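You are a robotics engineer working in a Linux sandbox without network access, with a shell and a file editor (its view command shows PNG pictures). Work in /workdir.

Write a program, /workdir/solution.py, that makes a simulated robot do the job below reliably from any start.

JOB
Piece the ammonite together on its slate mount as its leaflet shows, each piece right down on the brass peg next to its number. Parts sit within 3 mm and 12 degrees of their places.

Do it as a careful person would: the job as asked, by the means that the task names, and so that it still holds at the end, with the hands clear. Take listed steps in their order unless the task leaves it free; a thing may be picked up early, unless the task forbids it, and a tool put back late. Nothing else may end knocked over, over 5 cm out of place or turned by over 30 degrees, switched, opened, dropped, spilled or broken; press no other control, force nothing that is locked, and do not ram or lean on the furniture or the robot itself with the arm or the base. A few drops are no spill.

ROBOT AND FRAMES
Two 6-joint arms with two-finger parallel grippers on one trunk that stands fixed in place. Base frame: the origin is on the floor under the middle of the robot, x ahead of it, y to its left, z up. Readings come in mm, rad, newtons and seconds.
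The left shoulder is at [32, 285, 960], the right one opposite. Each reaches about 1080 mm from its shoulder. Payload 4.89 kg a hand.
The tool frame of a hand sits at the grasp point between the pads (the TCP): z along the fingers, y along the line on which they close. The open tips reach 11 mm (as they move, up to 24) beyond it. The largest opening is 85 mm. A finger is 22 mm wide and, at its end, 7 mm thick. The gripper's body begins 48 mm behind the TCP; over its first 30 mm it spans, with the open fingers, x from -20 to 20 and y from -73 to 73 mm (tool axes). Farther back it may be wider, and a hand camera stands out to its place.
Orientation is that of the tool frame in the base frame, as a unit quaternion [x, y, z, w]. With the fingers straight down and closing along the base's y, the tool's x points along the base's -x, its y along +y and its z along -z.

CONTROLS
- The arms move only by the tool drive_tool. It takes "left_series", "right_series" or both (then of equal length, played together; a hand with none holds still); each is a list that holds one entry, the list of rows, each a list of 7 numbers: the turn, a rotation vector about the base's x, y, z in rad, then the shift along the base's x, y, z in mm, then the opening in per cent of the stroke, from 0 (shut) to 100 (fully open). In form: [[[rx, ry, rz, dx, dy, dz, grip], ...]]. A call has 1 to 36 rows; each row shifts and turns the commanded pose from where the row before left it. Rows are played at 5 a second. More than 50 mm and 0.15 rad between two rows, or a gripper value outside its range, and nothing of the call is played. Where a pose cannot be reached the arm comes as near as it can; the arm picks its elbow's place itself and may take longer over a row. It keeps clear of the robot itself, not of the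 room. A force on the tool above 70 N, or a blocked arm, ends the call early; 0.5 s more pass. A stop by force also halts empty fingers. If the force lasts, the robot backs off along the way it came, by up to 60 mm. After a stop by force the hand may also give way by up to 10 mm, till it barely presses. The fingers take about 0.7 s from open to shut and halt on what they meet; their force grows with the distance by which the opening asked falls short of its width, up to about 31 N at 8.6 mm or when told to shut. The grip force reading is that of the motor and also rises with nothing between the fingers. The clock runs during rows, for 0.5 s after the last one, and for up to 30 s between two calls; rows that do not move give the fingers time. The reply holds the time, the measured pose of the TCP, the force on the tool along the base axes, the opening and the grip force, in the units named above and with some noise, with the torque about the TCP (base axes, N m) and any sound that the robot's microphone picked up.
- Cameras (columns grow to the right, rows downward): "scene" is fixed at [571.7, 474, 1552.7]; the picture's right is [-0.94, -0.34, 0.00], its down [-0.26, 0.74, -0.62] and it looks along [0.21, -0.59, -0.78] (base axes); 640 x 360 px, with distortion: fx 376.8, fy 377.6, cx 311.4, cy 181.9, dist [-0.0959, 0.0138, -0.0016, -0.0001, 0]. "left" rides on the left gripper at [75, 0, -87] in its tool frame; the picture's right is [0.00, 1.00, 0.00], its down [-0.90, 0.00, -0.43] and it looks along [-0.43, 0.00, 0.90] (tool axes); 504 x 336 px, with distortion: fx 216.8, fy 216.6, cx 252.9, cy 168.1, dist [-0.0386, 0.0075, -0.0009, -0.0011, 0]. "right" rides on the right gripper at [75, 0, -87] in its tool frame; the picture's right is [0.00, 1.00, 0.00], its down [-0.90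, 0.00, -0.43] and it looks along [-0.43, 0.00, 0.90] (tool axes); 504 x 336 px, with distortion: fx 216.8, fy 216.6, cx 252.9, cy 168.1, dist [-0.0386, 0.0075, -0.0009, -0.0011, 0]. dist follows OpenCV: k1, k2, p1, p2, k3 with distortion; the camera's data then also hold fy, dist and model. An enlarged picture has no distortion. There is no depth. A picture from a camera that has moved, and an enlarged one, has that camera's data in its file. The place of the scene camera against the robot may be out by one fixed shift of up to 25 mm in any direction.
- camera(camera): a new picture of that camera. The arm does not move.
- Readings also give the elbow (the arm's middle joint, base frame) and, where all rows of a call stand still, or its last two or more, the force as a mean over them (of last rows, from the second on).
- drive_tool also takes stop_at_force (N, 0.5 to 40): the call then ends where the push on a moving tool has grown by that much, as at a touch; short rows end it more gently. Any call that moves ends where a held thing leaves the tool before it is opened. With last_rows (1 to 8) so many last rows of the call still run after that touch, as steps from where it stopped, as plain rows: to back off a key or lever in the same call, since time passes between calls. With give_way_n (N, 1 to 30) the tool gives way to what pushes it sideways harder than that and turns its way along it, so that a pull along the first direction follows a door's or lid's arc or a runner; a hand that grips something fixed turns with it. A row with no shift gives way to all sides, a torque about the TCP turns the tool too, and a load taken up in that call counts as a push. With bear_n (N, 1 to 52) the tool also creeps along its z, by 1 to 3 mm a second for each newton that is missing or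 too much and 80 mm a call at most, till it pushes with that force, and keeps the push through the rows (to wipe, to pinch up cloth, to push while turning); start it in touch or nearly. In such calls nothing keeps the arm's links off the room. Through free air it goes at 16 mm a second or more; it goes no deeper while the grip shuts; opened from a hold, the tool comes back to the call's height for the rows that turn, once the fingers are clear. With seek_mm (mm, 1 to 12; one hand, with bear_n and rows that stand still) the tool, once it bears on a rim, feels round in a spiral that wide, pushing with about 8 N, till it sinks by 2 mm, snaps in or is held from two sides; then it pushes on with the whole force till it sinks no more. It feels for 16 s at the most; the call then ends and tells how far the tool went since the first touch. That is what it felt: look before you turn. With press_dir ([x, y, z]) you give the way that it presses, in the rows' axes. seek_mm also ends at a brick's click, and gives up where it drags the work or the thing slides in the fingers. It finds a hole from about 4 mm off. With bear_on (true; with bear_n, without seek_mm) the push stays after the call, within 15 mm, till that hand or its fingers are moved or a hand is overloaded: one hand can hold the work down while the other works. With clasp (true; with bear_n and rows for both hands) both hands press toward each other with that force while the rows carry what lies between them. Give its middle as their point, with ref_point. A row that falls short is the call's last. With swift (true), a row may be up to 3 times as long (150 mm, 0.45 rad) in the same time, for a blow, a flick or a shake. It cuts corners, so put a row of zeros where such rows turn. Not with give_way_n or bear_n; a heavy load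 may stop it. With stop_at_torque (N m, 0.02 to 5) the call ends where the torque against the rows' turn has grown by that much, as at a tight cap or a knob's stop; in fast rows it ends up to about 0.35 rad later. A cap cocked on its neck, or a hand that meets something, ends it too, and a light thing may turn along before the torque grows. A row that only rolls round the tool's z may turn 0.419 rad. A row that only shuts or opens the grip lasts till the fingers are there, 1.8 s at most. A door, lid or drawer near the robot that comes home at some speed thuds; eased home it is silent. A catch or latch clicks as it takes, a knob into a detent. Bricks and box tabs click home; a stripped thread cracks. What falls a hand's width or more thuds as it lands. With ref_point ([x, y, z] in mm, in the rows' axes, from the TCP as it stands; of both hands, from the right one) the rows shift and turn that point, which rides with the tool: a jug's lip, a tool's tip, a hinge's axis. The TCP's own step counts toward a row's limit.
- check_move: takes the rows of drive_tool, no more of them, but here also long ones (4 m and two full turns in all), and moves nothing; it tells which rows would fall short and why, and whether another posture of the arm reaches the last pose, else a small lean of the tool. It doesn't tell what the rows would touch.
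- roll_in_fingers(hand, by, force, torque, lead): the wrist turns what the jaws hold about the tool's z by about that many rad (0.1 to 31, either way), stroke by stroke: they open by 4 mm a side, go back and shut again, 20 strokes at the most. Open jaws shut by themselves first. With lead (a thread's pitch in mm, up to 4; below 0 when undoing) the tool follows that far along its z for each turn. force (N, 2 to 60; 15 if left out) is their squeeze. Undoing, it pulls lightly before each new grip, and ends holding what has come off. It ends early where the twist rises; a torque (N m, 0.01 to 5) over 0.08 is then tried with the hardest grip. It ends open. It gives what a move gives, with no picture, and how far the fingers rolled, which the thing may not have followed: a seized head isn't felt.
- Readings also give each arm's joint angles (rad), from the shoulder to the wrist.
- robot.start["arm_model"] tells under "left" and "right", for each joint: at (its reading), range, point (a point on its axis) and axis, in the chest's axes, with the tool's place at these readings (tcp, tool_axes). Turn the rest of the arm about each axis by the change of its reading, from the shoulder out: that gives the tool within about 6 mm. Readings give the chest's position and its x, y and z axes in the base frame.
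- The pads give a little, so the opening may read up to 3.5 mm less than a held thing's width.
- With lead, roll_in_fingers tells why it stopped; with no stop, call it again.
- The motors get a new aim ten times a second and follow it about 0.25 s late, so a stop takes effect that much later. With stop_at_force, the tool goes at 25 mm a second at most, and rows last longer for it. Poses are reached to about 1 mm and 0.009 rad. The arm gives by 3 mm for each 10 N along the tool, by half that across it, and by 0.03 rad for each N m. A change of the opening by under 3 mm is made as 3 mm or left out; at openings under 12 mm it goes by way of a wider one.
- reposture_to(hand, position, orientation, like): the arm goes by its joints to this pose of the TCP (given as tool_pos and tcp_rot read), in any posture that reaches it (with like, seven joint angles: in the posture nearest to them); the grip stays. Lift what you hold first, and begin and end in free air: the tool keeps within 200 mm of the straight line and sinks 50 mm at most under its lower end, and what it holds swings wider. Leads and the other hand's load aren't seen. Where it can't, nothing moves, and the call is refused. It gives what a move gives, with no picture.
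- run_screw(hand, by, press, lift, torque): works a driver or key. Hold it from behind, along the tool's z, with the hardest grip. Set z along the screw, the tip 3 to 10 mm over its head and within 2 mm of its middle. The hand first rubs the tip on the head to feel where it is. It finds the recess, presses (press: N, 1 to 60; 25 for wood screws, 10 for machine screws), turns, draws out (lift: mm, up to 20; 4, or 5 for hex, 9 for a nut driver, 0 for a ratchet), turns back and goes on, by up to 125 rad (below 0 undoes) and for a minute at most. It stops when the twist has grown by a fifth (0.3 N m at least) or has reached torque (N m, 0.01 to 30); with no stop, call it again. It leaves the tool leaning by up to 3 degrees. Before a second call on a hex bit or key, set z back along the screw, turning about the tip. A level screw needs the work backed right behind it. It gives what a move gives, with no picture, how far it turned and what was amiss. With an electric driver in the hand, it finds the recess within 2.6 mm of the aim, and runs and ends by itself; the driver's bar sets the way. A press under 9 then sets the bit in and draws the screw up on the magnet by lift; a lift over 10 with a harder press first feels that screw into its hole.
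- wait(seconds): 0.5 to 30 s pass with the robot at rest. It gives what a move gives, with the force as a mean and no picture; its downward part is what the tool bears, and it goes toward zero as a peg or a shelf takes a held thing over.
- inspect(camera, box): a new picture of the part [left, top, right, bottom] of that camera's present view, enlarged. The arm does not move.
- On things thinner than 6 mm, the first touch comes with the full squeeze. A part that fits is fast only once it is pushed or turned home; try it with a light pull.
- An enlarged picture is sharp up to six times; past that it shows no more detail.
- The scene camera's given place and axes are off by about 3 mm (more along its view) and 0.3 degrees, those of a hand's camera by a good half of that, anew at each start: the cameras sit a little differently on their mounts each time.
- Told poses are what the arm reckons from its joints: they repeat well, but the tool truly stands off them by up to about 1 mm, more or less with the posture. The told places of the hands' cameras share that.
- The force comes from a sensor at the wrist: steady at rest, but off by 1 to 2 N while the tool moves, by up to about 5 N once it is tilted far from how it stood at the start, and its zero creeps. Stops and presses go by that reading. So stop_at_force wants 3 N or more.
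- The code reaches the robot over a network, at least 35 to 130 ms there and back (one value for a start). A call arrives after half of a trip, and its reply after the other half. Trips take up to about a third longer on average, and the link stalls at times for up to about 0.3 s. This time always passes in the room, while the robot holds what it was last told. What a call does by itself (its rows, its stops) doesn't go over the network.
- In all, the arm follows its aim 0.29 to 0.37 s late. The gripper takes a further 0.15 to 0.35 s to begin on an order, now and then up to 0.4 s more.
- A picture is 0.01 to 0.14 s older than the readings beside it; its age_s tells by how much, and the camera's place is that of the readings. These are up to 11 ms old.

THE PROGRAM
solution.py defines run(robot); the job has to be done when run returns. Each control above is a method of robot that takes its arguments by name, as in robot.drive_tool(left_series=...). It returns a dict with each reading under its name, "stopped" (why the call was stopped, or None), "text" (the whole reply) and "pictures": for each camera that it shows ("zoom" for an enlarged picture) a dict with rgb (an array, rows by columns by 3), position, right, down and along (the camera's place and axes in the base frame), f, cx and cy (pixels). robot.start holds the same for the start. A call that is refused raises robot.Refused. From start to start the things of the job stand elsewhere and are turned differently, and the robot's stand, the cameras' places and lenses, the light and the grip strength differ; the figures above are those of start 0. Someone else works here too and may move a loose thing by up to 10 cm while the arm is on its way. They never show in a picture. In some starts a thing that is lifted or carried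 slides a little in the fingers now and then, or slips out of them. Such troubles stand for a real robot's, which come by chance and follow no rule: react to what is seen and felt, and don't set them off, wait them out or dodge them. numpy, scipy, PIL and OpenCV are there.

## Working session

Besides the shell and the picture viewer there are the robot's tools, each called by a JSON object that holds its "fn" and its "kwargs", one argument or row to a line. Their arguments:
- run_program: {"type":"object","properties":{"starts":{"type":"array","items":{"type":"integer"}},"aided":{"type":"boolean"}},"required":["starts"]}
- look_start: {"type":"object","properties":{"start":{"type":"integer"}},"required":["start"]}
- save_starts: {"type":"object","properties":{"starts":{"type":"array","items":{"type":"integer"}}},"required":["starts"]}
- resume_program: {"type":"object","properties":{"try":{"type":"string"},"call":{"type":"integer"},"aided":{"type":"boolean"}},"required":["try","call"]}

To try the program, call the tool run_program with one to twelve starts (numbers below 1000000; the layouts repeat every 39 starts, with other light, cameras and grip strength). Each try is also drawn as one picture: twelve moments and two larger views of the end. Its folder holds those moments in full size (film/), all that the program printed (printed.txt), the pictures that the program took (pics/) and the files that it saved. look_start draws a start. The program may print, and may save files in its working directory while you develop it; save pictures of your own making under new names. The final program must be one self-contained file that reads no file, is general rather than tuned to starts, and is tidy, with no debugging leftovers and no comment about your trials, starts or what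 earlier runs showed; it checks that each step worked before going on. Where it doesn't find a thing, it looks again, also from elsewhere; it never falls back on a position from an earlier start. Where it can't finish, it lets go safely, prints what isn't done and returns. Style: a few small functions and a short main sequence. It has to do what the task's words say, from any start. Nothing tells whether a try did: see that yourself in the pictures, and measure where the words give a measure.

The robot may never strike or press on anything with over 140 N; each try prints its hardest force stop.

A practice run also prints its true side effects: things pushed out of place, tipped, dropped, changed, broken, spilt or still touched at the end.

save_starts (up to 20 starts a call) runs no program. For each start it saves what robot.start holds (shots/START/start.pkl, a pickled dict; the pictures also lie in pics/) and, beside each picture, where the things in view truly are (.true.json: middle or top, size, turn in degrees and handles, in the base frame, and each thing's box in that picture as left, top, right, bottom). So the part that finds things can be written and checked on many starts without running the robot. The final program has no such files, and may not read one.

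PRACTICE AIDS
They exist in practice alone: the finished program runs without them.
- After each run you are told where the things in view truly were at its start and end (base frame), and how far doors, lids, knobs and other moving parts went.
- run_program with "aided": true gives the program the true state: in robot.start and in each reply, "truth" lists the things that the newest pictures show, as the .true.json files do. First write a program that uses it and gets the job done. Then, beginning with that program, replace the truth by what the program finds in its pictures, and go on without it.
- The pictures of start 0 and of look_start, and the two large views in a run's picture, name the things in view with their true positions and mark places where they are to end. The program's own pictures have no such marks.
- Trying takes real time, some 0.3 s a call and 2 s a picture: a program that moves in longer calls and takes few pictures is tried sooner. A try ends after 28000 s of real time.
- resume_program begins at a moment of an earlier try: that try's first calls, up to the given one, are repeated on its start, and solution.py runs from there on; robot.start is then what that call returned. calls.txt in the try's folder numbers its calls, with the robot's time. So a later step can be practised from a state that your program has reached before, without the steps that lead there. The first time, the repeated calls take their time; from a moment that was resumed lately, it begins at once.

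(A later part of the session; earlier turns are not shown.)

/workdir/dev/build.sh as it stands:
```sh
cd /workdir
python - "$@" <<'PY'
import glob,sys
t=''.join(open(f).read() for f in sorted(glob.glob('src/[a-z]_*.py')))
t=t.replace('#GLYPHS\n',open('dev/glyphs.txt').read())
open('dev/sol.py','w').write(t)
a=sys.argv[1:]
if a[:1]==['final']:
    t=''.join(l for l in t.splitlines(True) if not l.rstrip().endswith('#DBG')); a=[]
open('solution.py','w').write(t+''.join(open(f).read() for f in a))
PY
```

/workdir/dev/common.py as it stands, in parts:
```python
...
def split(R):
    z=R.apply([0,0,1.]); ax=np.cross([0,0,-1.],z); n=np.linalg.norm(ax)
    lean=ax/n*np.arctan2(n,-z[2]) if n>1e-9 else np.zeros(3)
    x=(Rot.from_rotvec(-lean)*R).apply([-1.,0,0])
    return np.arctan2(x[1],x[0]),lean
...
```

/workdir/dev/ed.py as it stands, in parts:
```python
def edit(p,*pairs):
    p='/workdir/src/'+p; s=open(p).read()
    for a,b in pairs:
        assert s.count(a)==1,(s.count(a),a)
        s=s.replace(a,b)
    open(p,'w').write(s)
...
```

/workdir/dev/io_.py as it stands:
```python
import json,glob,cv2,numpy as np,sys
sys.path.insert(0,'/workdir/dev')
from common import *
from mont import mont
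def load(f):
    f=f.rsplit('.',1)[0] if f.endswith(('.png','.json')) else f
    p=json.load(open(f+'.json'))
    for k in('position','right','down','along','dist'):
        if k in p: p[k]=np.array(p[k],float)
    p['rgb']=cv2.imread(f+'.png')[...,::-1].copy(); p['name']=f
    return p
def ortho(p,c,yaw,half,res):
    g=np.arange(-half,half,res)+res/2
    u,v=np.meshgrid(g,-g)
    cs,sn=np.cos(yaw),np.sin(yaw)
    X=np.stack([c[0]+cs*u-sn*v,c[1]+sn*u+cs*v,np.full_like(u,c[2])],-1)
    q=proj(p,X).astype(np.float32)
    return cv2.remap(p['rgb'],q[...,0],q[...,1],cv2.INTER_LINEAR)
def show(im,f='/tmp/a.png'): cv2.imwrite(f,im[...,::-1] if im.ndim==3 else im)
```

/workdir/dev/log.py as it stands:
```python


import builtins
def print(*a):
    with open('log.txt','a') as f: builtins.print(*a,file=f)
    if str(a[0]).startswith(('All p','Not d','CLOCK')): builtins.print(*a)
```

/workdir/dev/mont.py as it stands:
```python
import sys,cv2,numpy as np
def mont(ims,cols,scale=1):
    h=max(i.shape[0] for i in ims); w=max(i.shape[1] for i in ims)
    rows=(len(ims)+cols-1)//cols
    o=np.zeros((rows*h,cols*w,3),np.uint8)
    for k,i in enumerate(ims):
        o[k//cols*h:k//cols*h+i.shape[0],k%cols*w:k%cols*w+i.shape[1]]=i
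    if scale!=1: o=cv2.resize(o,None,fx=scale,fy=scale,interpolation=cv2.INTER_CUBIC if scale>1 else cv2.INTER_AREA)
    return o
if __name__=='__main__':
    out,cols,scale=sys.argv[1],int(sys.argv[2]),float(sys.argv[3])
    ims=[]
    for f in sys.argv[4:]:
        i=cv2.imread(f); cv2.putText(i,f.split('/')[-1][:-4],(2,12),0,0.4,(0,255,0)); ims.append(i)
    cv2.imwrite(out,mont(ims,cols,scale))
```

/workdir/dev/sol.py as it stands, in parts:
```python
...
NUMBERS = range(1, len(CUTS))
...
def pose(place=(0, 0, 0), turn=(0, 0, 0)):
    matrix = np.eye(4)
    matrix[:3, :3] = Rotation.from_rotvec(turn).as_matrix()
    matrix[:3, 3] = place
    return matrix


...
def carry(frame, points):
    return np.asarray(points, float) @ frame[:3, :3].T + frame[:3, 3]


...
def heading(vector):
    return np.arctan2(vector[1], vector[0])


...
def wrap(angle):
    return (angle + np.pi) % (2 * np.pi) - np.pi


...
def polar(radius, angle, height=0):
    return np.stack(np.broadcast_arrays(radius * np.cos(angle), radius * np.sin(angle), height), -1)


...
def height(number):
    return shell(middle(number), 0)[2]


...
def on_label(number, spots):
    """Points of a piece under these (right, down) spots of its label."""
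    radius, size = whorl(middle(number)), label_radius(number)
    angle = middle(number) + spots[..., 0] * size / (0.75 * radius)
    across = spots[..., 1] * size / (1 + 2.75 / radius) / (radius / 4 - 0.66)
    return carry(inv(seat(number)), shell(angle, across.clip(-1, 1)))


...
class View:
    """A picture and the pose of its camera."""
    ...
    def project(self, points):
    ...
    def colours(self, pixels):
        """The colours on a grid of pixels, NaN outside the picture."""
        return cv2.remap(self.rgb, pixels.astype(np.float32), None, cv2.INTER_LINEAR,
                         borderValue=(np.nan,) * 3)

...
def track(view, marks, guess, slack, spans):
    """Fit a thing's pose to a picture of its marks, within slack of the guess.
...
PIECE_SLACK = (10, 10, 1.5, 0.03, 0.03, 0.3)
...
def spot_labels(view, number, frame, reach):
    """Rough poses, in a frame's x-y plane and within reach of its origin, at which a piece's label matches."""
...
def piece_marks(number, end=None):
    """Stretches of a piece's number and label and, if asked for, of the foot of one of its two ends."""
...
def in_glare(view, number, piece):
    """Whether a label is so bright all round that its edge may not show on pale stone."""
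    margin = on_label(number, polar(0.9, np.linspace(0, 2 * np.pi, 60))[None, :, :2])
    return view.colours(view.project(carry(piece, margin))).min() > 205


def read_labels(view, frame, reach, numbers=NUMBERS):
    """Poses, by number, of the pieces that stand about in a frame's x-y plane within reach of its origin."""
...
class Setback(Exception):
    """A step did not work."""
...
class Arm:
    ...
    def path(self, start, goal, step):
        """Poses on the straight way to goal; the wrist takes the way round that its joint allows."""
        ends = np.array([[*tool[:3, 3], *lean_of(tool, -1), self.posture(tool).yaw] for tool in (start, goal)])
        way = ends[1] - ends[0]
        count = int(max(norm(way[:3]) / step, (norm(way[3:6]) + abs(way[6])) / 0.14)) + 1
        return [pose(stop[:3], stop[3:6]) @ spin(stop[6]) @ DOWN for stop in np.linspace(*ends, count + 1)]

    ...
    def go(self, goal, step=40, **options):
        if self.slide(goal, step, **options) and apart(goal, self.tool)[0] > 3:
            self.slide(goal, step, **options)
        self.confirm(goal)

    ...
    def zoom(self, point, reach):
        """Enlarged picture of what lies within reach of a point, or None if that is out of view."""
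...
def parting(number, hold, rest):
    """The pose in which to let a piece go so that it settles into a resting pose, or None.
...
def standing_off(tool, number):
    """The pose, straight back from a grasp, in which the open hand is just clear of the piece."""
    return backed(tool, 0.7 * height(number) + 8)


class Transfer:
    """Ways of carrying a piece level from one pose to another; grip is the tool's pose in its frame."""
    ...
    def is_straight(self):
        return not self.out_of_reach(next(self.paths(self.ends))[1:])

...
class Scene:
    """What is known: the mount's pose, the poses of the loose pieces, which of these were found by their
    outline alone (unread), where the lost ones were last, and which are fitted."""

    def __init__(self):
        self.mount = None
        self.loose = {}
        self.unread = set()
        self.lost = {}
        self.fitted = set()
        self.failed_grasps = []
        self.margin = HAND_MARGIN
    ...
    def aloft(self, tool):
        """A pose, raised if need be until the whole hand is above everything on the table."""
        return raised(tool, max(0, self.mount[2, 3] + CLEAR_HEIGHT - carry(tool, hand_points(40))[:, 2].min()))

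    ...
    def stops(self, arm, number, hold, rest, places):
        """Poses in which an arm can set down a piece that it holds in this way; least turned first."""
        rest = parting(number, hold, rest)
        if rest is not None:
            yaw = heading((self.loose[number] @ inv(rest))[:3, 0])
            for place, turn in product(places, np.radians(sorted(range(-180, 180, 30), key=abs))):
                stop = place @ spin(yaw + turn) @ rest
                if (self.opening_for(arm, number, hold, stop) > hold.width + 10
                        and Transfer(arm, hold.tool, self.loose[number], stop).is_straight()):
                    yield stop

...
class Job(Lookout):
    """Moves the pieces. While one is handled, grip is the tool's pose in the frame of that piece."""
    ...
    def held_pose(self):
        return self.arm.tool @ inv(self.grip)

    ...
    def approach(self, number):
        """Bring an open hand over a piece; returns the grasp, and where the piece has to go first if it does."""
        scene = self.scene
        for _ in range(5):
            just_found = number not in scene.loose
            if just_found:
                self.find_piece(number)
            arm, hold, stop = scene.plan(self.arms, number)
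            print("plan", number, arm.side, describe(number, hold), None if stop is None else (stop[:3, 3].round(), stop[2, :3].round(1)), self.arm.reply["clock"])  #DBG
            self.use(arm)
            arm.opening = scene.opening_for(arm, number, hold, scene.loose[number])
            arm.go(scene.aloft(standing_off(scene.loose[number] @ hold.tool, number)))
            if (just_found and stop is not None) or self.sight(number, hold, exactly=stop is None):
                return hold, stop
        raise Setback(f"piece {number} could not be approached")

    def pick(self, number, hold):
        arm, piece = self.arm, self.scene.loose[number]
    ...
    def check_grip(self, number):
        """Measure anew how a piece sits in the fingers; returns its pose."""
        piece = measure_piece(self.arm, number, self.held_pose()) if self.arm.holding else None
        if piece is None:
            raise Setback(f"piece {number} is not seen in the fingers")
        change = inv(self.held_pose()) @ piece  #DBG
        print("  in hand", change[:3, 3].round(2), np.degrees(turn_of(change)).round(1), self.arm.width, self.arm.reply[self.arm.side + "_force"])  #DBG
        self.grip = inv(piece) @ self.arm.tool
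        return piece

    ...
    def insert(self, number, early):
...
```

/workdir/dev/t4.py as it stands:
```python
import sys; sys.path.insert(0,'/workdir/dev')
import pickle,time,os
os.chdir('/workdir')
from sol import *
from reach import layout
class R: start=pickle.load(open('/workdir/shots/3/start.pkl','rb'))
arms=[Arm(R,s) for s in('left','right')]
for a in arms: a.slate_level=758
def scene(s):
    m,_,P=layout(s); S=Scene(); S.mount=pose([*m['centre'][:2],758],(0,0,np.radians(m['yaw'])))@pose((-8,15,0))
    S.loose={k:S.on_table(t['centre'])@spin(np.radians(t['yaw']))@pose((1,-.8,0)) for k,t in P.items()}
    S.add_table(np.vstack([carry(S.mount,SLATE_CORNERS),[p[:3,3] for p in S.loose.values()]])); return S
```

```bash
cd /workdir/dev; cp ../solution.py sol_020.py; grep -n -A16 "def approach" ../src/f_job.py; grep -n -A10 "def check_grip" ../src/f_job.py; python - <<'E'
from ed import edit
edit('b_see.py',
('''    """Whether a label is so bright all round that its edge may not show on pale stone."""
''','''    """Whether a label's margin is blank all round, and so bright that its edge may not show on pale stone."""
'''),
('''    return view.colours(view.project(carry(piece, margin))).min() > 205
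''','''    paper = view.colours(view.project(carry(piece, margin))).min(2)
    return np.median(paper) > 170 and paper.min() > 0.7 * np.median(paper)
'''))
edit('d_plan.py',
('''        """Poses in which an arm can set down a piece that it holds in this way; least turned first."""
        rest = parting(number, hold, rest)
        if rest is not None:
            yaw = heading((self.loose[number] @ inv(rest))[:3, 0])
''','''        """Poses in which an arm can set down a piece that it holds in this way; least turned first.

        An upright piece whose label cannot be read is given a quarter turn, so that the light falls on it anew.
        """
        piece, rest = self.loose[number], parting(number, hold, rest)
        if rest is not None:
            yaw = heading((piece @ inv(rest))[:3, 0]) + np.pi / 2 * (number in self.unread and piece[2, 2] > 0.9)
'''),
('''                        and Transfer(arm, hold.tool, self.loose[number], stop).is_straight()):
''','''                        and Transfer(arm, hold.tool, piece, stop).is_straight()):
'''),
('''    """What is known: the mount's pose, the poses of the loose pieces, which of these were found by their
    outline alone (unread), where the lost ones were last, and which are fitted."""
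''','''    """What is known: the mount's pose, the poses of the loose pieces, which of these have a label that
    could not be read, where the lost ones were last, and which are fitted."""
'''))
edit('f_job.py',
('''            arm.go(scene.aloft(standing_off(scene.loose[number] @ hold.tool, number)))
''','''            tool = scene.loose[number] @ hold.tool
            arm.go(scene.aloft(standing_off(tool, number)))
'''),
('''                return hold, stop
''','''                return hold, stop
            if just_found:
                scene.failed_grasps.append(tool)
'''),
('''        if piece is None:
            raise Setback(f"piece {number} is not seen in the fingers")
''','''        if piece is None:
            self.scene.unread.add(number)
            raise Setback(f"piece {number} is not seen in the fingers")
'''))
E
cd /workdir; bash dev/build.sh dev/log.py; cat dev/x_drop.py
export OMP_NUM_THREADS=1 OPENBLAS_NUM_THREADS=1
python - <<'E'
import sys; sys.path.insert(0,'/workdir/dev')
from io_ import load
from sol import *
for n in (40,153,218,220,222,248,263,269,285,348):
    v=View(load(f'/workdir/runs/020_start31/pics/{n:03d}_zoom.png'))
    print(n,{k:p[:3,3].round() for k,p in read_labels(v,pose((734,-242,740)),30).items()})
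E
```

```text
40:    def approach(self, number):
41-        """Bring an open hand over a piece; returns the grasp, and where the piece has to go first if it does."""
42-        scene = self.scene
43-        for _ in range(5):
44-            just_found = number not in scene.loose
45-            if just_found:
46-                self.find_piece(number)
47-            arm, hold, stop = scene.plan(self.arms, number)
48-            print("plan", number, arm.side, describe(number, hold), None if stop is None else (stop[:3, 3].round(), stop[2, :3].round(1)), self.arm.reply["clock"])  #DBG
49-            self.use(arm)
50-            arm.opening = scene.opening_for(arm, number, hold, scene.loose[number])
51-            arm.go(scene.aloft(standing_off(scene.loose[number] @ hold.tool, number)))
52-            if (just_found and stop is not None) or self.sight(number, hold, exactly=stop is None):
53-                return hold, stop
54-        raise Setback(f"piece {number} could not be approached")
55-
56-    def pick(self, number, hold):
71:    def check_grip(self, number):
72-        """Measure anew how a piece sits in the fingers; returns its pose."""
73-        piece = measure_piece(self.arm, number, self.held_pose()) if self.arm.holding else None
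74-        if piece is None:
75-            raise Setback(f"piece {number} is not seen in the fingers")
76-        change = inv(self.held_pose()) @ piece  #DBG
77-        print("  in hand", change[:3, 3].round(2), np.degrees(turn_of(change)).round(1), self.arm.width, self.arm.reply[self.arm.side + "_force"])  #DBG
78-        self.grip = inv(piece) @ self.arm.tool
79-        return piece
80-
81-    def bring(self, number, goal):


_move=Job.move
_rng=np.random.default_rng(3)
_todo={1:(-80,-125,0,-1),2:(-117,30,-1,0),3:13,4:(0,95,0,1),5:(-117,-60,-1,0),6:(70,-125,0,-1),8:(-117,30,-1,0),9:12,11:(-5,-125,0,-1)}
def _dropping(job,k):
    S=job.scene
    if k not in _todo: return _move(job,k)
    spot=_todo.pop(k)
    hold,stop=job.approach(k); job.pick(k,hold); arm=job.arm
    if isinstance(spot,tuple):
        x,y,dx,dy=spot; o=_rng.uniform(0.15,0.45)*height(k); p=(x+dx*o,y+dy*o,0)
    else: p=seat(spot)[:3,3]+polar(_rng.uniform(.3,.5)*height(k),_rng.uniform(0,7))
    for i in range(30):
        goal=S.mount@pose(p,(0,0,_rng.uniform(0,7)))
        if arm.reaches(raised(goal,60)@job.grip): break
    job.bring(k,raised(goal,12)); arm.go(raised(goal,16)@job.grip,step=5,stop_at_force=5)
    print('stray DROP',k,goal[:3,3].round(),round(np.degrees(heading(goal[:3,0]))))
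    arm.grip(arm.width+14)
    raise Setback('test drop')
Job.move=_dropping
40 {3: array([ 732., -242.,  739.])}
153 {3: array([ 732., -242.,  740.])}
218 {3: array([ 732., -240.,  738.])}
220 {3: array([ 731., -242.,  740.])}
222 {3: array([ 732., -242.,  740.])}
248 {3: array([ 732., -242.,  741.])}
263 {3: array([ 732., -242.,  739.])}
269 {3: array([ 731., -242.,  740.])}
285 {3: array([ 726., -249.,  740.])}
348 {3: array([ 726., -248.,  740.])}
```

```bash
cd /workdir; export OMP_NUM_THREADS=1 OPENBLAS_NUM_THREADS=1; cat > dev/t34.py <<'E'
import sys; sys.path.insert(0,'/workdir/dev')
from io_ import load,mont
from t4 import *
import glob,os
# close-ups: best candidate of each picture, and how near it is to being rejected
for run in sys.argv[1:]:
    out=[]
    for f in sorted(glob.glob(run+'/pics/*zoom.png'),key=lambda f:int(os.path.basename(f).split('_')[0]))[36:]:
        v=View(load(f))
        if v.focal[0]<520 or v.camera[2,3]>930: continue
        c=v.camera[:3,3]; d=v.camera[:3,:3]@[*((np.array([252,168])-v.centre)/v.focal),1]; best=None
        for k in NUMBERS:
            depth=(14+height(k)/2)*v.focal[0]/168; at=c+d*depth-[0,0,height(k)/2]
            if not 732<at[2]<800: continue
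            marks=piece_marks(k)
            for g in spot_labels(v,k,pose(at),14):
                p,(ink,rim)=track(v,marks,g,PIECE_SLACK,(1.5,1,.6,.5)); s=ink/len(marks[0][0]); e=rim/40
                paper=v.colours(v.project(carry(p,on_label(k,polar(0.9,np.linspace(0,2*np.pi,60))[None,:,:2])))).min(2)
                if s>.75 and (best is None or s+e/2>best[0]): best=(s+e/2,k,round(s,2),round(float(e),2),round(float(paper.min()/np.median(paper)),2),int(np.nan_to_num(np.median(paper))),f.split('/')[-1][:-9])
        if best: out.append(best[1:])
    print(run,len(out),'\n  leg',sorted(out,key=lambda b:b[1])[:4],'\n  edge',sorted(out,key=lambda b:b[2])[:6],flush=True)
E
(timeout 560 python dev/t34.py runs/020_start29 runs/020_start30 runs/019_start7 > /tmp/c1.log 2>&1 & timeout 560 python dev/t34.py runs/020_start31 runs/020_start32 runs/019_start22 > /tmp/c2.log 2>&1; wait); cat /tmp/c1.log /tmp/c2.log | sed 's/np.float64//g'
```

```text
runs/020_start29 84 
  leg [(13, (0.77), 1.0, 0.89, 161, '530'), (1, (1.0), 1.0, 0.33, 68, '108'), (1, (1.0), 1.0, 0.75, 174, '135'), (1, (1.0), 1.0, 0.8, 153, '139')] 
  edge [(3, (1.0), 0.97, 0.92, 130, '209'), (3, (1.0), 0.97, 0.93, 137, '215'), (3, (1.0), 0.97, 0.94, 134, '217'), (1, (1.0), 1.0, 0.33, 68, '108'), (1, (1.0), 1.0, 0.75, 174, '135'), (1, (1.0), 1.0, 0.8, 153, '139')]
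runs/020_start30 86 
  leg [(1, (1.0), 1.0, 0.64, 98, '108'), (1, (1.0), 1.0, 0.89, 242, '138'), (1, (1.0), 1.0, 0.91, 233, '142'), (1, (1.0), 1.0, 0.64, 142, '147')] 
  edge [(3, (1.0), 0.85, 0.52, 210, '197'), (6, (1.0), 0.88, 0.62, 237, '286'), (1, (1.0), 1.0, 0.64, 98, '108'), (1, (1.0), 1.0, 0.89, 242, '138'), (1, (1.0), 1.0, 0.91, 233, '142'), (1, (1.0), 1.0, 0.64, 142, '147')]
runs/019_start7 80 
  leg [(1, (1.0), 1.0, 0.46, 54, '112'), (1, (1.0), 1.0, 0.62, 54, '120'), (1, (1.0), 1.0, 0.67, 116, '123'), (2, (1.0), 1.0, 0.81, 225, '131')] 
  edge [(9, (1.0), 0.9, 0.81, 71, '441'), (9, (1.0), 0.93, 0.8, 68, '432'), (9, (1.0), 0.93, 0.8, 75, '453'), (3, (1.0), 0.95, 0.75, 133, '185'), (3, (1.0), 0.97, 0.86, 159, '170'), (3, (1.0), 0.97, 0.74, 130, '175')]
runs/020_start31 84 
  leg [(1, (1.0), 1.0, 0.6, 252, '160'), (1, (1.0), 1.0, 0.73, 128, '164'), (1, (1.0), 1.0, 0.82, 192, '168'), (1, (1.0), 1.0, 0.84, 192, '173')] 
  edge [(3, (1.0), 0.88, 0.52, 234, '1024'), (6, (1.0), 0.93, 0.88, 229, '1129'), (3, (1.0), 0.95, 0.77, 90, '1028'), (9, (1.0), 0.97, 0.89, 224, '1261'), (1, (1.0), 1.0, 0.6, 252, '160'), (1, (1.0), 1.0, 0.73, 128, '164')]
runs/020_start32 83 
  leg [(1, (1.0), 1.0, 0.85, 232, '106'), (1, (1.0), 1.0, 0.85, 198, '110'), (1, (1.0), 1.0, 0.89, 156, '116'), (1, (1.0), 1.0, 0.87, 150, '121')] 
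  edge [(3, (1.0), 0.9, 0.81, 245, '172'), (6, (1.0), 0.95, 0.97, 251, '274'), (6, (1.0), 0.97, 0.85, 233, '301'), (1, (1.0), 1.0, 0.85, 232, '106'), (1, (1.0), 1.0, 0.85, 198, '110'), (1, (1.0), 1.0, 0.89, 156, '116')]
runs/019_start22 86 
  leg [(1, (1.0), 1.0, 0.8, 250, '134'), (1, (1.0), 1.0, 0.9, 216, '138'), (1, (1.0), 1.0, 0.68, 161, '143'), (1, (1.0), 1.0, 0.67, 156, '153')] 
  edge [(3, (1.0), 0.82, 0.64, 231, '199'), (3, (1.0), 0.9, 0.68, 253, '257'), (3, (1.0), 0.95, 0.87, 254, '233'), (6, (1.0), 0.97, 0.96, 252, '326'), (6, (1.0), 0.97, 0.95, 253, '330'), (6, (1.0), 0.97, 0.62, 86, '334')]
```

```bash
cd /workdir; cat > dev/x_blind.py <<'E'


_read=read_labels
_state={'blind':False,'first':None,'sights':0,'hand':0,'mute':None}
def read_labels(view,frame,reach,numbers=NUMBERS):
    got=_read(view,frame,reach,numbers)
    if 1 in got:
        yaw=heading(got[1][:3,0])
        if _state['first'] is None: _state['first']=yaw
        if _state['blind'] and abs(wrap(yaw-_state['first']))<0.6: del got[1]
        elif _state['blind']: _state['blind']=False; print('stray test: 1 readable after turn of',round(np.degrees(wrap(yaw-_state['first']))))
    got.pop(_state['mute'],None)
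    return got
_survey=Job.survey
def _s(job): _survey(job); _state['blind']=True
Job.survey=_s
_sight=Job.sight
def _si(job,k,hold,exactly):
    if k==2 and _state['sights']<4: _state['sights']+=1; _state['mute']=2
    try: return _sight(job,k,hold,exactly)
    finally: _state['mute']=None
Job.sight=_si
_cg=Job.check_grip
def _c(job,k):
    if k in(4,8) and _state['hand']!=k: _state['hand']=k; _state['mute']=k; print('stray test: blind in hand',k,round(np.degrees(heading(job.held_pose()[:3,0]))))
    try: return _cg(job,k)
    finally: _state['mute']=None
Job.check_grip=_c
E
bash dev/build.sh dev/log.py dev/x_blind.py; python -c "import solution"
```

```text
(no output)
```

{"fn": "run_program", "kwargs": {
  "starts": [31],
  "aided": true
}}

```text
start 31: the program ran to its end; ended at 1232 s after 718 calls; force stops 0; side effects: none; picture: runs/022_start31/film.png
truly, at the start (base frame, mm): slate mount middle [835.0, 68.0, 754.0], turned -98.0 degrees; ammonite piece middle [711.0, -140.0, 750.0], turned 179.0 degrees; ammonite piece middle [913.0, 378.0, 750.0], turned 152.0 degrees; ammonite piece middle [734.0, -242.0, 751.0], turned 175.0 degrees; ammonite piece middle [931.0, 276.0, 751.0], turned -159.0 degrees; ammonite piece middle [782.0, 348.0, 752.0], turned 0.0 degrees; ammonite piece middle [843.0, -158.0, 753.0], turned -168.0 degrees; ammonite piece middle [980.0, -328.0, 754.0], turned 88.0 degrees; ammonite piece middle [772.0, 282.0, 754.0], turned -29.0 degrees; ammonite piece middle [824.0, -260.0, 755.0], turned 160.0 degrees; ammonite piece middle [858.0, 283.0, 756.0], turned 175.0 degrees; ammonite piece middle [659.0, 53.0, 757.0], turned 170.0 degrees; ammonite piece middle [678.0, 332.0, 758.0], turned -43.0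 degrees; ammonite piece middle [903.0, -235.0, 759.0], turned 172.0 degrees; ammonite piece middle [644.0, 238.0, 760.0], turned 54.0 degrees
truly, at the end (base frame, mm): slate mount middle [835.0, 68.0, 754.0], turned -98.0 degrees; ammonite piece middle [852.0, 103.0, 768.0], turned 77.0 degrees; ammonite piece middle [829.0, 97.0, 768.0], turned 135.0 degrees; ammonite piece middle [815.0, 74.0, 769.0], turned 177.0 degrees; ammonite piece middle [822.0, 48.0, 769.0], turned -139.0 degrees; ammonite piece middle [845.0, 33.0, 770.0], turned -95.0 degrees; ammonite piece middle [874.0, 36.0, 771.0], turned -57.0 degrees; ammonite piece middle [896.0, 59.0, 772.0], turned -18.0 degrees; ammonite piece middle [899.0, 91.0, 772.0], turned 19.0 degrees; ammonite piece middle [880.0, 120.0, 773.0], turned 57.0 degrees; ammonite piece middle [848.0, 134.0, 774.0], turned 90.0 degrees; ammonite piece middle [812.0, 125.0, 775.0], turned 124.0 degrees; ammonite piece middle [785.0, 99.0, 776.0], turned 157.0 degrees; ammonite piece middle [779.0, 60.0, 777.0], turned -171.0 degrees; ammonite piece middle [793.0, 21.0, 778.0], turned -138.0 degrees
All pieces are on their pegs.
CLOCK 1232.1
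```

```bash
cd /workdir; sed -n '1,/plan 5/p' runs/022_start31/log.txt | grep -v -E "^  (mount|in hand|gripped)" | cut -c1-170; grep -E "RESULT 1 |stray|Setback" runs/022_start31/log.txt | tail -8| cut -c1-150; grep -h "RESULT 1 " runs/018*/log.txt runs/019*/log.txt
```

```text
mount [849.9  71.8 757.4] [np.int64(511), np.int64(272)] [542, 385]
calibrated left [ 0.21  0.4  -0.45] [850.87  72.67 758.84] -0.017726611
calibrated right [ 0.52  0.45 -1.67] [850.13  73.54 758.98] -0.009652017
survey [1, 2, 3, 4, 5, 6, 7, 8, 9, 10, 11, 12, 13, 14]
plan 1 left 0.4(p-0 c0 y-6 l0.40 e2 w20) None 110.0
  MOVED 1 None
  stray 1 [ 711. -142.  748.] 0.52 6
  stray 1 [ 712. -141.  748.] 0.49 6
  outline [(-25179, 0), (-25173, 1), (-25171, 1), (-25170, 1)]
  STRAY 1 [ 710. -140.  741.] up [-0.06  0.03  1.  ]
plan 1 left 1.0(p-0 c0 y-6 l0.26 e0 w21) (array([ 706., -146.,  741.]), array([0., 0., 1.])) 204.9
  carry at 19 39 [ 711. -141.  747.] [ 706. -146.  741.]
  set down [-0.2 -0.4  0.2] stopped in row 7 (left hand): the force on the tool changed 
stray test: 1 readable after turn of 90
plan 1 left 0.4(p-0 c0 y-6 l0.40 e2 w20) None 260.6
  exact [-0.1 -0.7 -0.9] [ 705.1 -147.4  740.9] [ 0.5  0.6 -0. ]
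  carry at 37 40 [ 705. -146.  746.] [844. 115. 759.]
  down [-0.11  0.18  0.58] [-0.5, -0.4, 1.5] None
  let go at [0.06 2.06 2.5 ]
  RESULT 1 [-0.11  0.5   0.21] [ 0.   0.5 -0.5]
plan 2 left 0.2(p-0 c0 y174 l0.43 e0 w22) None 306.5
  MOVED 2 None
plan 2 left 0.2(p-0 c0 y174 l0.43 e0 w22) None 316.1
  MOVED 2 None
plan 2 left 0.2(p-0 c0 y-6 l0.43 e0 w22) None 327.0
  MOVED 2 None
plan 2 left 2.2(p10 c0 y-6 l0.21 e0 w22) (array([806., 234., 741.]), array([0., 0., 1.])) 334.4
  carry at 40 15 [913. 378. 747.] [806. 234. 741.]
  set down [ 0.6 -0.1  1. ] stopped in row 6 (left hand): the force on the tool changed 
plan 2 left 0.2(p-0 c0 y174 l0.43 e0 w22) None 364.3
  MOVED 2 None
plan 2 left 0.2(p-0 c0 y-6 l0.43 e0 w22) None 377.0
  exact [ 0.1 -0.3 -0.5] [808.3 233.  740.5] [ 0.2 -0.3  0. ]
  carry at 34 12 [809. 232. 746.] [815.  99. 759.]
  down [ 0.31 -0.38 -0.17] [-1.4, 0.4, 3.2] None
  let go at [0.3  0.71 0.08]
  RESULT 2 [ 0.5   0.75 -0.21] [-0.   0.  -0.1]
plan 3 right 0.2(p-0 c0 y174 l0.43 e0 w24) None 409.8
  exact [-0.5 -0.4  0.5] [ 733.4 -240.9  740.6] [-0.2 -0.8  0. ]
  carry at 34 17 [ 733. -240.  746.] [805.  65. 759.]
  down [-0.27 -0.19  0.08] [0.9, -1.0, 2.9] None
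  let go at [-0.67  0.49 -0.17]
  RESULT 3 [-0.78  0.83 -0.42] [0.2 0.2 0.1]
plan 4 left 0.2(p-0 c0 y174 l0.43 e0 w26) None 453.6
  exact [-0.1  0.4 -0.3] [931.7 275.1 740.7] [ 0.  -0.4  0. ]
stray test: blind in hand 4 -159
Setback: piece 4 is not seen in the fingers
  carry at 19 14 [932. 275. 747.] [926. 274. 741.]
  set down [0.2 0.1 0.3] stopped in row 8 (left hand): the force on the tool changed 
  RESULT 1 [-0.04  0.42  1.2 ] [-0.2  0.7 -4.2]
  RESULT 2 [-0.2   0.73  0.52] [-0.2  0.6 -0.2]
  RESULT 3 [-0.58  0.49  0.49] [-0.1  1.1 -0.4]
  RESULT 4 none
  RESULT 4 none
  RESULT 4 none
plan 4 left 0.2(p-0 c0 y174 l0.43 e0 w26) None 509.9
  exact [ 0.   0.5 -0.3] [926.4 272.8 740.8] [ 0.2 -0.1  0. ]
  carry at 34 39 [926. 272. 747.] [820.  33. 759.]
  down [ 0.53 -0.82 -0.22] [-0.8, -0.5, 1.9] None
  let go at [-0.55 -1.13  0.64]
  RESULT 4 [-0.32 -0.19 -0.05] [-0.   0.2  0.1]
plan 5 left 0.2(p-0 c0 y174 l0.43 e0 w29) None 549.6
  RESULT 1 [-0.11  0.5   0.21] [ 0.   0.5 -0.5]
stray test: blind in hand 4 -159
Setback: piece 4 is not seen in the fingers
  RESULT 1 [-0.04  0.42  1.2 ] [-0.2  0.7 -4.2]
stray test: blind in hand 8 -29
Setback: piece 8 is not seen in the fingers
  RESULT 1 [-0.09  0.36  1.42] [-0.3  0.7 -4.3]
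  RESULT 1 [-0.14  0.2   0.65] [-0.   0.8 -7.3]
  RESULT 1 [-0.73 -0.21  0.77] [0.2 0.7 0.1]
  RESULT 1 [0.4  0.38 0.89] [-0.3  0.5 -7.6]
  RESULT 1 [0.58 0.36 0.9 ] [-0.3  0.4 -7.6]
  RESULT 1 [-0.39  0.01  0.15] [-0.2  0.6 -0.3]
  RESULT 1 [ 0.21  0.09 -0.02] [-0.1  0.6 -0.1]
  RESULT 1 [-0.35  0.51  0.85] [-0.1  0.2 -0.4]
  RESULT 1 [ 0.1  -0.02  0.25] [-0.2  0.6 -1.1]
  RESULT 1 [-0.04  0.04  0.45] [-0.2  0.7 -6.4]
  RESULT 1 [-0.04  0.37 -0.2 ] [0.  0.6 0.3]
  RESULT 1 [0.39 0.33 0.42] [-0.1  0.6 -7.5]
  RESULT 1 [0.19 0.5  0.55] [-0.4  0.3 -7.7]
  RESULT 1 [-0.21  0.06 -0.02] [ 0.   0.5 -4.4]
  RESULT 1 [0.5  0.06 0.17] [ 0.1  0.6 -0.2]
  RESULT 1 [-0.31 -0.17  1.5 ] [-0.   0.9 -3.1]
  RESULT 1 [-0.68 -0.39  1.49] [-0.4  0.5 -1.7]
  RESULT 1 [-0.45 -0.82  0.25] [0.  0.5 0.5]
  RESULT 1 [-0.98 -0.28  1.03] [-0.1  0.9  1.2]
```

```bash
cd /workdir; bash dev/build.sh final; python -c "import solution; print('ok')"; awk 'length>120{print FILENAME": "FNR": "length}' solution.py; grep -n -E "DBG|open\(|truth|pickle|_state|builtins" solution.py; diff dev/sol_020.py solution.py; md5sum solution.py; ls runs/020_start31/film; cat dev/reach.py | head -20
```

```text
ok
499:        pieces = [pose(centre, turn) for turn in Rotation.random(1000, random_state=seed).as_rotvec()]
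407c407
<     """Whether a label is so bright all round that its edge may not show on pale stone."""
---
>     """Whether a label's margin is blank all round, and so bright that its edge may not show on pale stone."""
409c409,410
<     return view.colours(view.project(carry(piece, margin))).min() > 205
---
>     paper = view.colours(view.project(carry(piece, margin))).min(2)
>     return np.median(paper) > 170 and paper.min() > 0.7 * np.median(paper)
795,796c796,797
<     """What is known: the mount's pose, the poses of the loose pieces, which of these were found by their
<     outline alone (unread), where the lost ones were last, and which are fitted."""
---
>     """What is known: the mount's pose, the poses of the loose pieces, which of these have a label that
>     could not be read, where the lost ones were last, and which are fitted."""
899,900c900,904
<         """Poses in which an arm can set down a piece that it holds in this way; least turned first."""
<         rest = parting(number, hold, rest)
---
>         """Poses in which an arm can set down a piece that it holds in this way; least turned first.
> 
>         An upright piece whose label cannot be read is given a quarter turn, so that the light falls on it anew.
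>         """
>         piece, rest = self.loose[number], parting(number, hold, rest)
902c906
<             yaw = heading((self.loose[number] @ inv(rest))[:3, 0])
---
>             yaw = heading((piece @ inv(rest))[:3, 0]) + np.pi / 2 * (number in self.unread and piece[2, 2] > 0.9)
906c910
<                         and Transfer(arm, hold.tool, self.loose[number], stop).is_straight()):
---
>                         and Transfer(arm, hold.tool, piece, stop).is_straight()):
1190c1194,1195
<             arm.go(scene.aloft(standing_off(scene.loose[number] @ hold.tool, number)))
---
>             tool = scene.loose[number] @ hold.tool
>             arm.go(scene.aloft(standing_off(tool, number)))
1192a1198,1199
>             if just_found:
>                 scene.failed_grasps.append(tool)
1212a1220
>             self.scene.unread.add(number)
1ba3ac6cbecadbfa060adf707f2351c5  solution.py
00_0s.png
01_54s.png
02_129s.png
03_208s.png
04_333s.png
05_652s.png
06_810s.png
07_1129s.png
08_1394s.png
09_1717s.png
10_2359s.png
11_2597s.png
import sys; sys.path.insert(0,'dev')
from io_ import *
CUT=np.radians([156,208,250,300,338,384,418,461,493,534,564,602,630,665,695])
def R(t): return 108*2**((t-CUT[-1])/2/np.pi)
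HS=[19,20,22,23,24,26,27,29,31,32,34,36,38,39]
def layout(s):
    P={};M=L=None
    for c in('scene','left','right'):
        for t in json.load(open(f'shots/{s}/pics/000_{c}.true.json'))['things']:
            if t['name']=='ammonite piece': P[HS.index(int(t['size'][2]))+1]=t
            elif t['name']=='slate mount': M=t
            elif 'leaflet' in t['name']: L=t
    return M,L,P
def need(name,p):
    s=1 if name=='left' else -1
    d=np.array(p[:2])-[60,420*s]; az=np.degrees(np.arctan2(d[1],d[0]))
    for l in range(0,60):
        if kin(name,p,ori(az,l))[0]<808: return l
    return 99
if __name__=='__main__':
```

{"fn": "run_program", "kwargs": {
  "starts": [33,34,35]
}}

```text
start 33: the program ran to its end; ended at 902 s after 557 calls; force stops 0; side effects: none; picture: runs/023_start33/film.png
truly, at the start (base frame, mm): slate mount middle [795.0, 60.0, 754.0], turned -90.0 degrees; ammonite piece middle [657.0, -100.0, 750.0], turned 169.0 degrees; ammonite piece middle [921.0, 332.0, 750.0], turned 164.0 degrees; ammonite piece middle [702.0, -317.0, 751.0], turned -91.0 degrees; ammonite piece middle [947.0, 175.0, 751.0], turned -134.0 degrees; ammonite piece middle [623.0, 390.0, 752.0], turned -34.0 degrees; ammonite piece middle [875.0, -109.0, 753.0], turned -10.0 degrees; ammonite piece middle [1028.0, -232.0, 754.0], turned -173.0 degrees; ammonite piece middle [773.0, 249.0, 754.0], turned -132.0 degrees; ammonite piece middle [779.0, -217.0, 755.0], turned 148.0 degrees; ammonite piece middle [862.0, 245.0, 756.0], turned 36.0 degrees; ammonite piece middle [656.0, -178.0, 757.0], turned -143.0 degrees; ammonite piece middle [757.0, 348.0, 758.0], turned -105.0 degrees; ammonite piece middle [861.0, -180.0, 759.0], turned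 -167.0 degrees; ammonite piece middle [656.0, 251.0, 760.0], turned -140.0 degrees
truly, at the end (base frame, mm): slate mount middle [795.0, 60.0, 754.0], turned -90.0 degrees; ammonite piece middle [807.0, 96.0, 768.0], turned 93.0 degrees; ammonite piece middle [785.0, 88.0, 768.0], turned 139.0 degrees; ammonite piece middle [775.0, 63.0, 769.0], turned -176.0 degrees; ammonite piece middle [784.0, 38.0, 769.0], turned -131.0 degrees; ammonite piece middle [810.0, 27.0, 770.0], turned -89.0 degrees; ammonite piece middle [839.0, 34.0, 771.0], turned -49.0 degrees; ammonite piece middle [856.0, 59.0, 772.0], turned -11.0 degrees; ammonite piece middle [855.0, 91.0, 772.0], turned 27.0 degrees; ammonite piece middle [833.0, 118.0, 773.0], turned 62.0 degrees; ammonite piece middle [799.0, 127.0, 774.0], turned 98.0 degrees; ammonite piece middle [765.0, 114.0, 775.0], turned 132.0 degrees; ammonite piece middle [742.0, 84.0, 776.0], turned 166.0 degrees; ammonite piece middle [741.0, 45.0, 777.0], turned -163.0 degrees; ammonite piece middle [760.0, 8.0, 778.0], turned -131.0 degrees
All pieces are on their pegs.

start 34: the program ran to its end; ended at 2652 s after 1457 calls; force stops 0; side effects: none; picture: runs/023_start34/film.png
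truly, at the start (base frame, mm): slate mount middle [806.0, 1.0, 754.0], turned -91.0 degrees; ammonite piece middle [783.0, -186.0, 750.0], turned 146.0 degrees; ammonite piece middle [893.0, 337.0, 750.0], turned 162.0 degrees; ammonite piece middle [659.0, -239.0, 751.0], turned 56.0 degrees; ammonite piece middle [955.0, 187.0, 751.0], turned 133.0 degrees; ammonite piece middle [753.0, 356.0, 752.0], turned 65.0 degrees; ammonite piece middle [870.0, -206.0, 753.0], turned -155.0 degrees; ammonite piece middle [912.0, -342.0, 754.0], turned -35.0 degrees; ammonite piece middle [770.0, 196.0, 754.0], turned 25.0 degrees; ammonite piece middle [758.0, -331.0, 755.0], turned 131.0 degrees; ammonite piece middle [854.0, 198.0, 756.0], turned -176.0 degrees; ammonite piece middle [645.0, -160.0, 757.0], turned 6.0 degrees; ammonite piece middle [758.0, 282.0, 758.0], turned 168.0 degrees; ammonite piece middle [933.0, -186.0, 759.0], turned 179.0 degrees; ammonite piece middle [662.0, 216.0, 760.0], turned -136.0 degrees
truly, at the end (base frame, mm): slate mount middle [806.0, 1.0, 754.0], turned -91.0 degrees; ammonite piece middle [819.0, 38.0, 768.0], turned 83.0 degrees; ammonite piece middle [796.0, 31.0, 768.0], turned 137.0 degrees; ammonite piece middle [785.0, 6.0, 769.0], turned -177.0 degrees; ammonite piece middle [794.0, -19.0, 769.0], turned -132.0 degrees; ammonite piece middle [821.0, -32.0, 770.0], turned -90.0 degrees; ammonite piece middle [850.0, -25.0, 771.0], turned -51.0 degrees; ammonite piece middle [886.0, -294.0, 756.0], turned -172.0 degrees; ammonite piece middle [770.0, 196.0, 754.0], turned 25.0 degrees; ammonite piece middle [758.0, -331.0, 755.0], turned 131.0 degrees; ammonite piece middle [854.0, 198.0, 756.0], turned -176.0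 degrees; ammonite piece middle [645.0, -160.0, 757.0], turned 6.0 degrees; ammonite piece middle [758.0, 282.0, 758.0], turned 168.0 degrees; ammonite piece middle [933.0, -186.0, 759.0], turned 179.0 degrees; ammonite piece middle [662.0, 216.0, 760.0], turned -136.0 degrees
Setback: the left hand did not get where it was sent: stopped in row 4 (left hand): the held thing left the tool; the commanded pose is now the measured one
Setback: the right hand did not get where it was sent: stopped in row 9 (right hand): the held thing left the tool; the commanded pose is now the measured one
Setback: no way to move piece 7
Setback: no way to move piece 7
Setback: no way to move piece 7
Setback: no way to move piece 7
Setback: no way to move piece 7
Setback: no way to move piece 7
Setback: no way to move piece 7
Setback: no way to move piece 7
Setback: no way to move piece 7
Setback: no way to move piece 7
Setback: no way to move piece 7
Setback: no way to move piece 7
Setback: no way to move piece 7
Setback: no way to move piece 7
Setback: no way to move piece 7
Setback: no way to move piece 7
Setback: no way to move piece 7
Not done (too many setbacks); pieces not fitted: [7, 8, 9, 10, 11, 12, 13, 14]

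start 35: the program ran to its end; ended at 894 s after 540 calls; force stops 0; side effects: none; picture: runs/023_start35/film.png
truly, at the start (base frame, mm): slate mount middle [853.0, 68.0, 754.0], turned -89.0 degrees; ammonite piece middle [693.0, 2.0, 750.0], turned 39.0 degrees; ammonite piece middle [1003.0, 349.0, 750.0], turned -146.0 degrees; ammonite piece middle [857.0, -304.0, 751.0], turned -79.0 degrees; ammonite piece middle [860.0, 235.0, 751.0], turned -27.0 degrees; ammonite piece middle [685.0, 353.0, 752.0], turned -56.0 degrees; ammonite piece middle [952.0, -94.0, 753.0], turned -84.0 degrees; ammonite piece middle [1047.0, -102.0, 754.0], turned 5.0 degrees; ammonite piece middle [780.0, 234.0, 754.0], turned -167.0 degrees; ammonite piece middle [711.0, -252.0, 755.0], turned 179.0 degrees; ammonite piece middle [934.0, 270.0, 756.0], turned -151.0 degrees; ammonite piece middle [704.0, -167.0, 757.0], turned 58.0 degrees; ammonite piece middle [834.0, 319.0, 758.0], turned 179.0 degrees; ammonite piece middle [927.0, -172.0, 759.0], turned 169.0 degrees; ammonite piece middle [699.0, 274.0, 760.0], turned -160.0 degrees
truly, at the end (base frame, mm): slate mount middle [853.0, 68.0, 754.0], turned -89.0 degrees; ammonite piece middle [864.0, 104.0, 768.0], turned 92.0 degrees; ammonite piece middle [842.0, 96.0, 768.0], turned 141.0 degrees; ammonite piece middle [833.0, 72.0, 769.0], turned -174.0 degrees; ammonite piece middle [843.0, 46.0, 769.0], turned -129.0 degrees; ammonite piece middle [869.0, 35.0, 770.0], turned -88.0 degrees; ammonite piece middle [897.0, 42.0, 771.0], turned -47.0 degrees; ammonite piece middle [915.0, 68.0, 772.0], turned -10.0 degrees; ammonite piece middle [914.0, 101.0, 772.0], turned 27.0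 degrees; ammonite piece middle [891.0, 127.0, 773.0], turned 64.0 degrees; ammonite piece middle [856.0, 135.0, 774.0], turned 99.0 degrees; ammonite piece middle [822.0, 122.0, 775.0], turned 133.0 degrees; ammonite piece middle [799.0, 91.0, 776.0], turned 166.0 degrees; ammonite piece middle [798.0, 52.0, 777.0], turned -163.0 degrees; ammonite piece middle [818.0, 15.0, 778.0], turned -130.0 degrees
All pieces are on their pegs.
```

```bash
cd /workdir; python - <<'E'
import json,glob,os,numpy as np
calls={int(l.split()[0]):l.split()[1] for l in open('runs/023_start34/calls.txt')}
fs=sorted(glob.glob('runs/023_start34/pics/*_zoom.json'),key=lambda f:int(os.path.basename(f).split('_')[0]))
for f in fs:
    j=json.load(open(f)); k=int(os.path.basename(f).split('_')[0])
    p=np.array(j['position']); a=np.array(j['along']); t=p+a*(760-p[2])/a[2]
    if 290<k<450: print(k,calls.get(k),p.round(),t[:2].round(),round(j['f']))
E
```

```text
291 537.0 [744. -25. 902.] [813. -31.] 966
296 543.6 [ 937. -184.  934.] [ 860. -208.] 370
300 553.4 [ 882. -269.  944.] [ 871. -200.] 386
303 557.7 [ 937. -181.  933.] [ 860. -211.] 370
318 584.4 [ 776. -222. 1043.] [ 868. -221.] 496
321 585.9 [ 918. -166.  933.] [ 861. -226.] 372
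323 587.0 [ 916. -166.  886.] [ 877. -212.] 942
327 595.2 [ 916. -166.  868.] [ 883. -205.] 800
330 600.4 [800. -67. 894.] [855. -32.] 800
331 600.5 [800. -67. 894.] [855. -32.] 342
335 605.9 [786. -67. 890.] [838. -33.] 345
336 608.9 [786. -67. 890.] [838. -33.] 800
340 616.2 [785. -67. 879.] [834. -35.] 791
343 619.9 [785. -67. 903.] [844. -29.] 929
346 627.0 [ 955. -294.  942.] [ 910. -345.] 378
348 631.4 [ 956. -295.  897.] [ 921. -333.] 928
352 639.9 [ 956. -293.  874.] [ 927. -326.] 774
361 653.1 [844.  -5. 998.] [781.  32.] 320
362 656.5 [844.  -5. 998.] [781.  32.] 302
363 656.6 [844.  -5. 997.] [781.  32.] 1278
364 664.8 [844.  -5. 997.] [781.  32.] 1281
365 665.7 [844.  -5. 997.] [781.  32.] 1278
366 665.8 [844.  -5. 997.] [781.  32.] 1274
367 669.2 [844.  -5. 997.] [781.  32.] 1262
368 669.3 [844.  -5. 997.] [781.  32.] 1256
369 672.7 [844.  -5. 997.] [781.  32.] 1234
371 675.2 [820.  40. 997.] [820. -34.] 322
372 675.3 [820.  40. 997.] [820. -34.] 302
373 678.9 [820.  40. 997.] [820. -34.] 1272
376 682.5 [738. -37. 997.] [804.  -1.] 344
377 687.7 [738. -37. 997.] [804.  -1.] 328
378 687.8 [738. -37. 997.] [804.  -1.] 1268
380 705.1 [ 773. -221. 1044.] [ 865. -219.] 496
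382 705.3 [ 772. -219. 1046.] [ 865. -221.] 502
384 706.0 [ 628. -222. 1045.] [ 715. -221.] 499
386 707.0 [ 772. -371. 1044.] [ 865. -371.] 499
388 708.0 [ 759.  -77. 1044.] [852. -77.] 502
390 716.4 [ 840. -230. 1026.] [ 978. -229.] 528
392 716.6 [ 626. -371. 1045.] [ 715. -371.] 496
394 721.7 [ 627.  -70. 1046.] [716. -70.] 499
396 721.9 [ 859. -372. 1026.] [ 996. -373.] 513
399 725.2 [ 800. -102. 1026.] [ 938. -101.] 558
401 727.5 [883. -72. 928.] [ 839. -234.] 267
403 730.4 [741. -94. 914.] [ 868. -227.] 282
405 733.6 [ 691. -263.  912.] [ 868. -220.] 280
407 737.2 [ 799. -236.  992.] [ 839. -226.] 288
409 740.4 [ 815. -390.  914.] [ 864. -214.] 282
411 743.7 [ 950. -342.  928.] [ 834. -221.] 269
414 751.3 [ 914. -148.  918.] [ 857. -296.] 596
417 754.9 [ 775. -157.  900.] [ 880. -289.] 624
419 760.5 [ 710. -321.  902.] [ 878. -295.] 625
421 764.0 [ 815. -305.  981.] [ 853. -300.] 640
423 767.4 [ 820. -458.  900.] [ 881. -302.] 624
425 769.9 [ 956. -424.  916.] [ 859. -304.] 591
427 773.6 [ 788. -293. 1042.] [ 889. -292.] 499
431 786.2 [845.  -5. 996.] [783.  32.] 318
432 786.3 [845.  -5. 996.] [783.  32.] 302
433 789.6 [845.  -5. 996.] [783.  32.] 1276
434 789.8 [845.  -5. 996.] [783.  32.] 1281
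435 793.1 [845.  -5. 996.] [783.  32.] 1278
436 793.2 [845.  -5. 996.] [783.  32.] 1274
437 795.4 [845.  -5. 996.] [783.  32.] 1264
438 795.5 [845.  -5. 996.] [783.  32.] 1256
439 799.1 [845.  -5. 996.] [783.  32.] 1236
441 802.5 [819.  40. 997.] [819. -33.] 321
442 802.6 [819.  40. 997.] [819. -33.] 302
443 807.9 [819.  40. 997.] [818. -33.] 1272
445 820.5 [738. -37. 997.] [803.  -1.] 344
446 825.9 [738. -37. 997.] [803.  -1.] 328
447 826.0 [738. -37. 997.] [803.  -1.] 1268
449 826.2 [ 782. -299. 1043.] [ 878. -299.] 496
```

View /workdir/runs/023_start34/film.png

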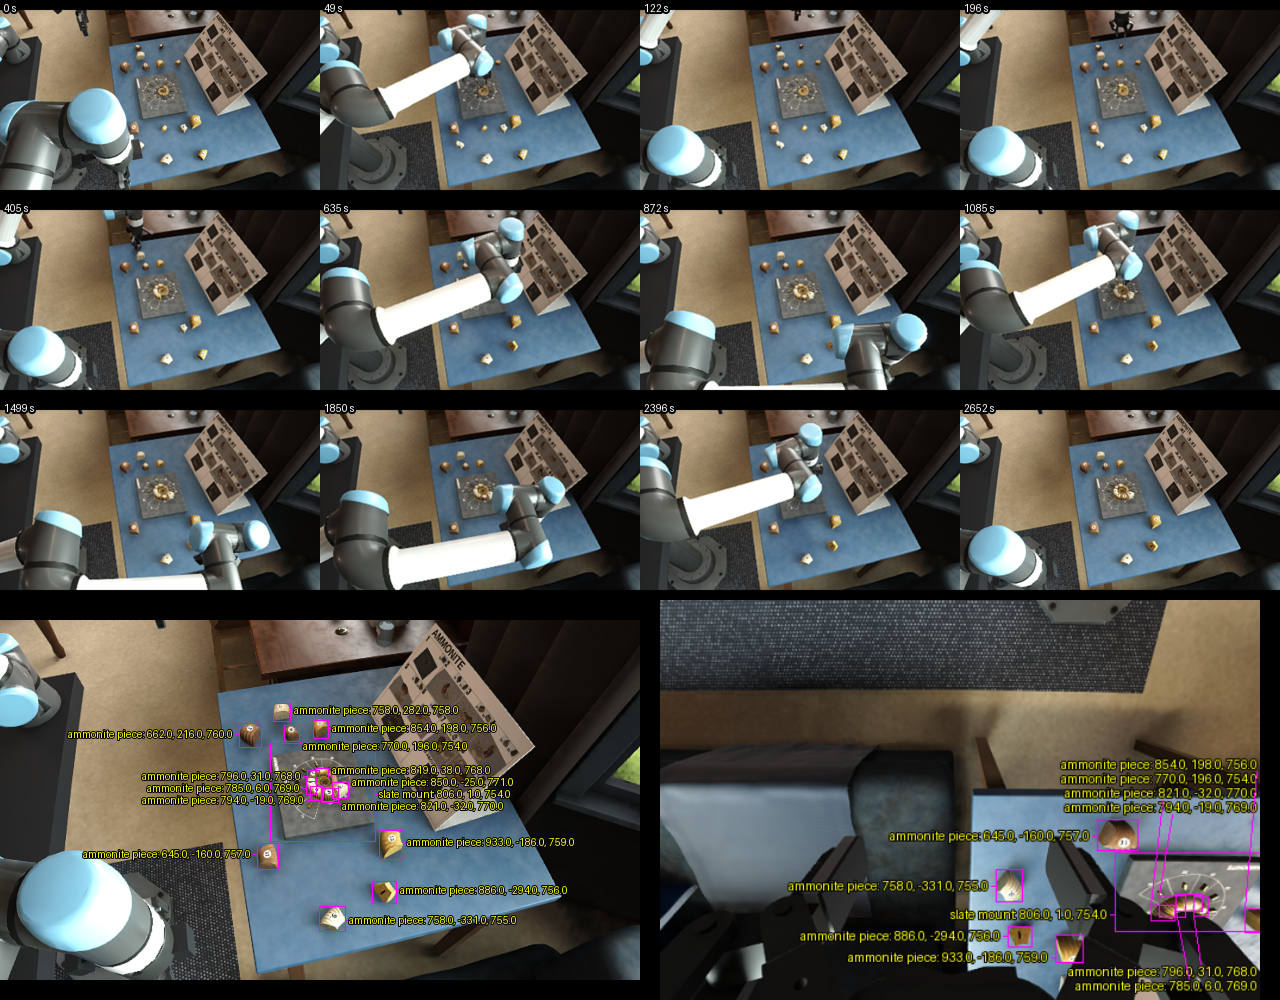

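{"fn": "save_starts", "kwargs": {
  "starts": [33,34,35]
}}

```text
shots/33: start.pkl, pics/000_scene.true.json, pics/000_right.true.json, pics/000_left.true.json
shots/34: start.pkl, pics/000_scene.true.json, pics/000_right.true.json, pics/000_left.true.json
shots/35: start.pkl, pics/000_scene.true.json, pics/000_right.true.json, pics/000_left.true.json
```

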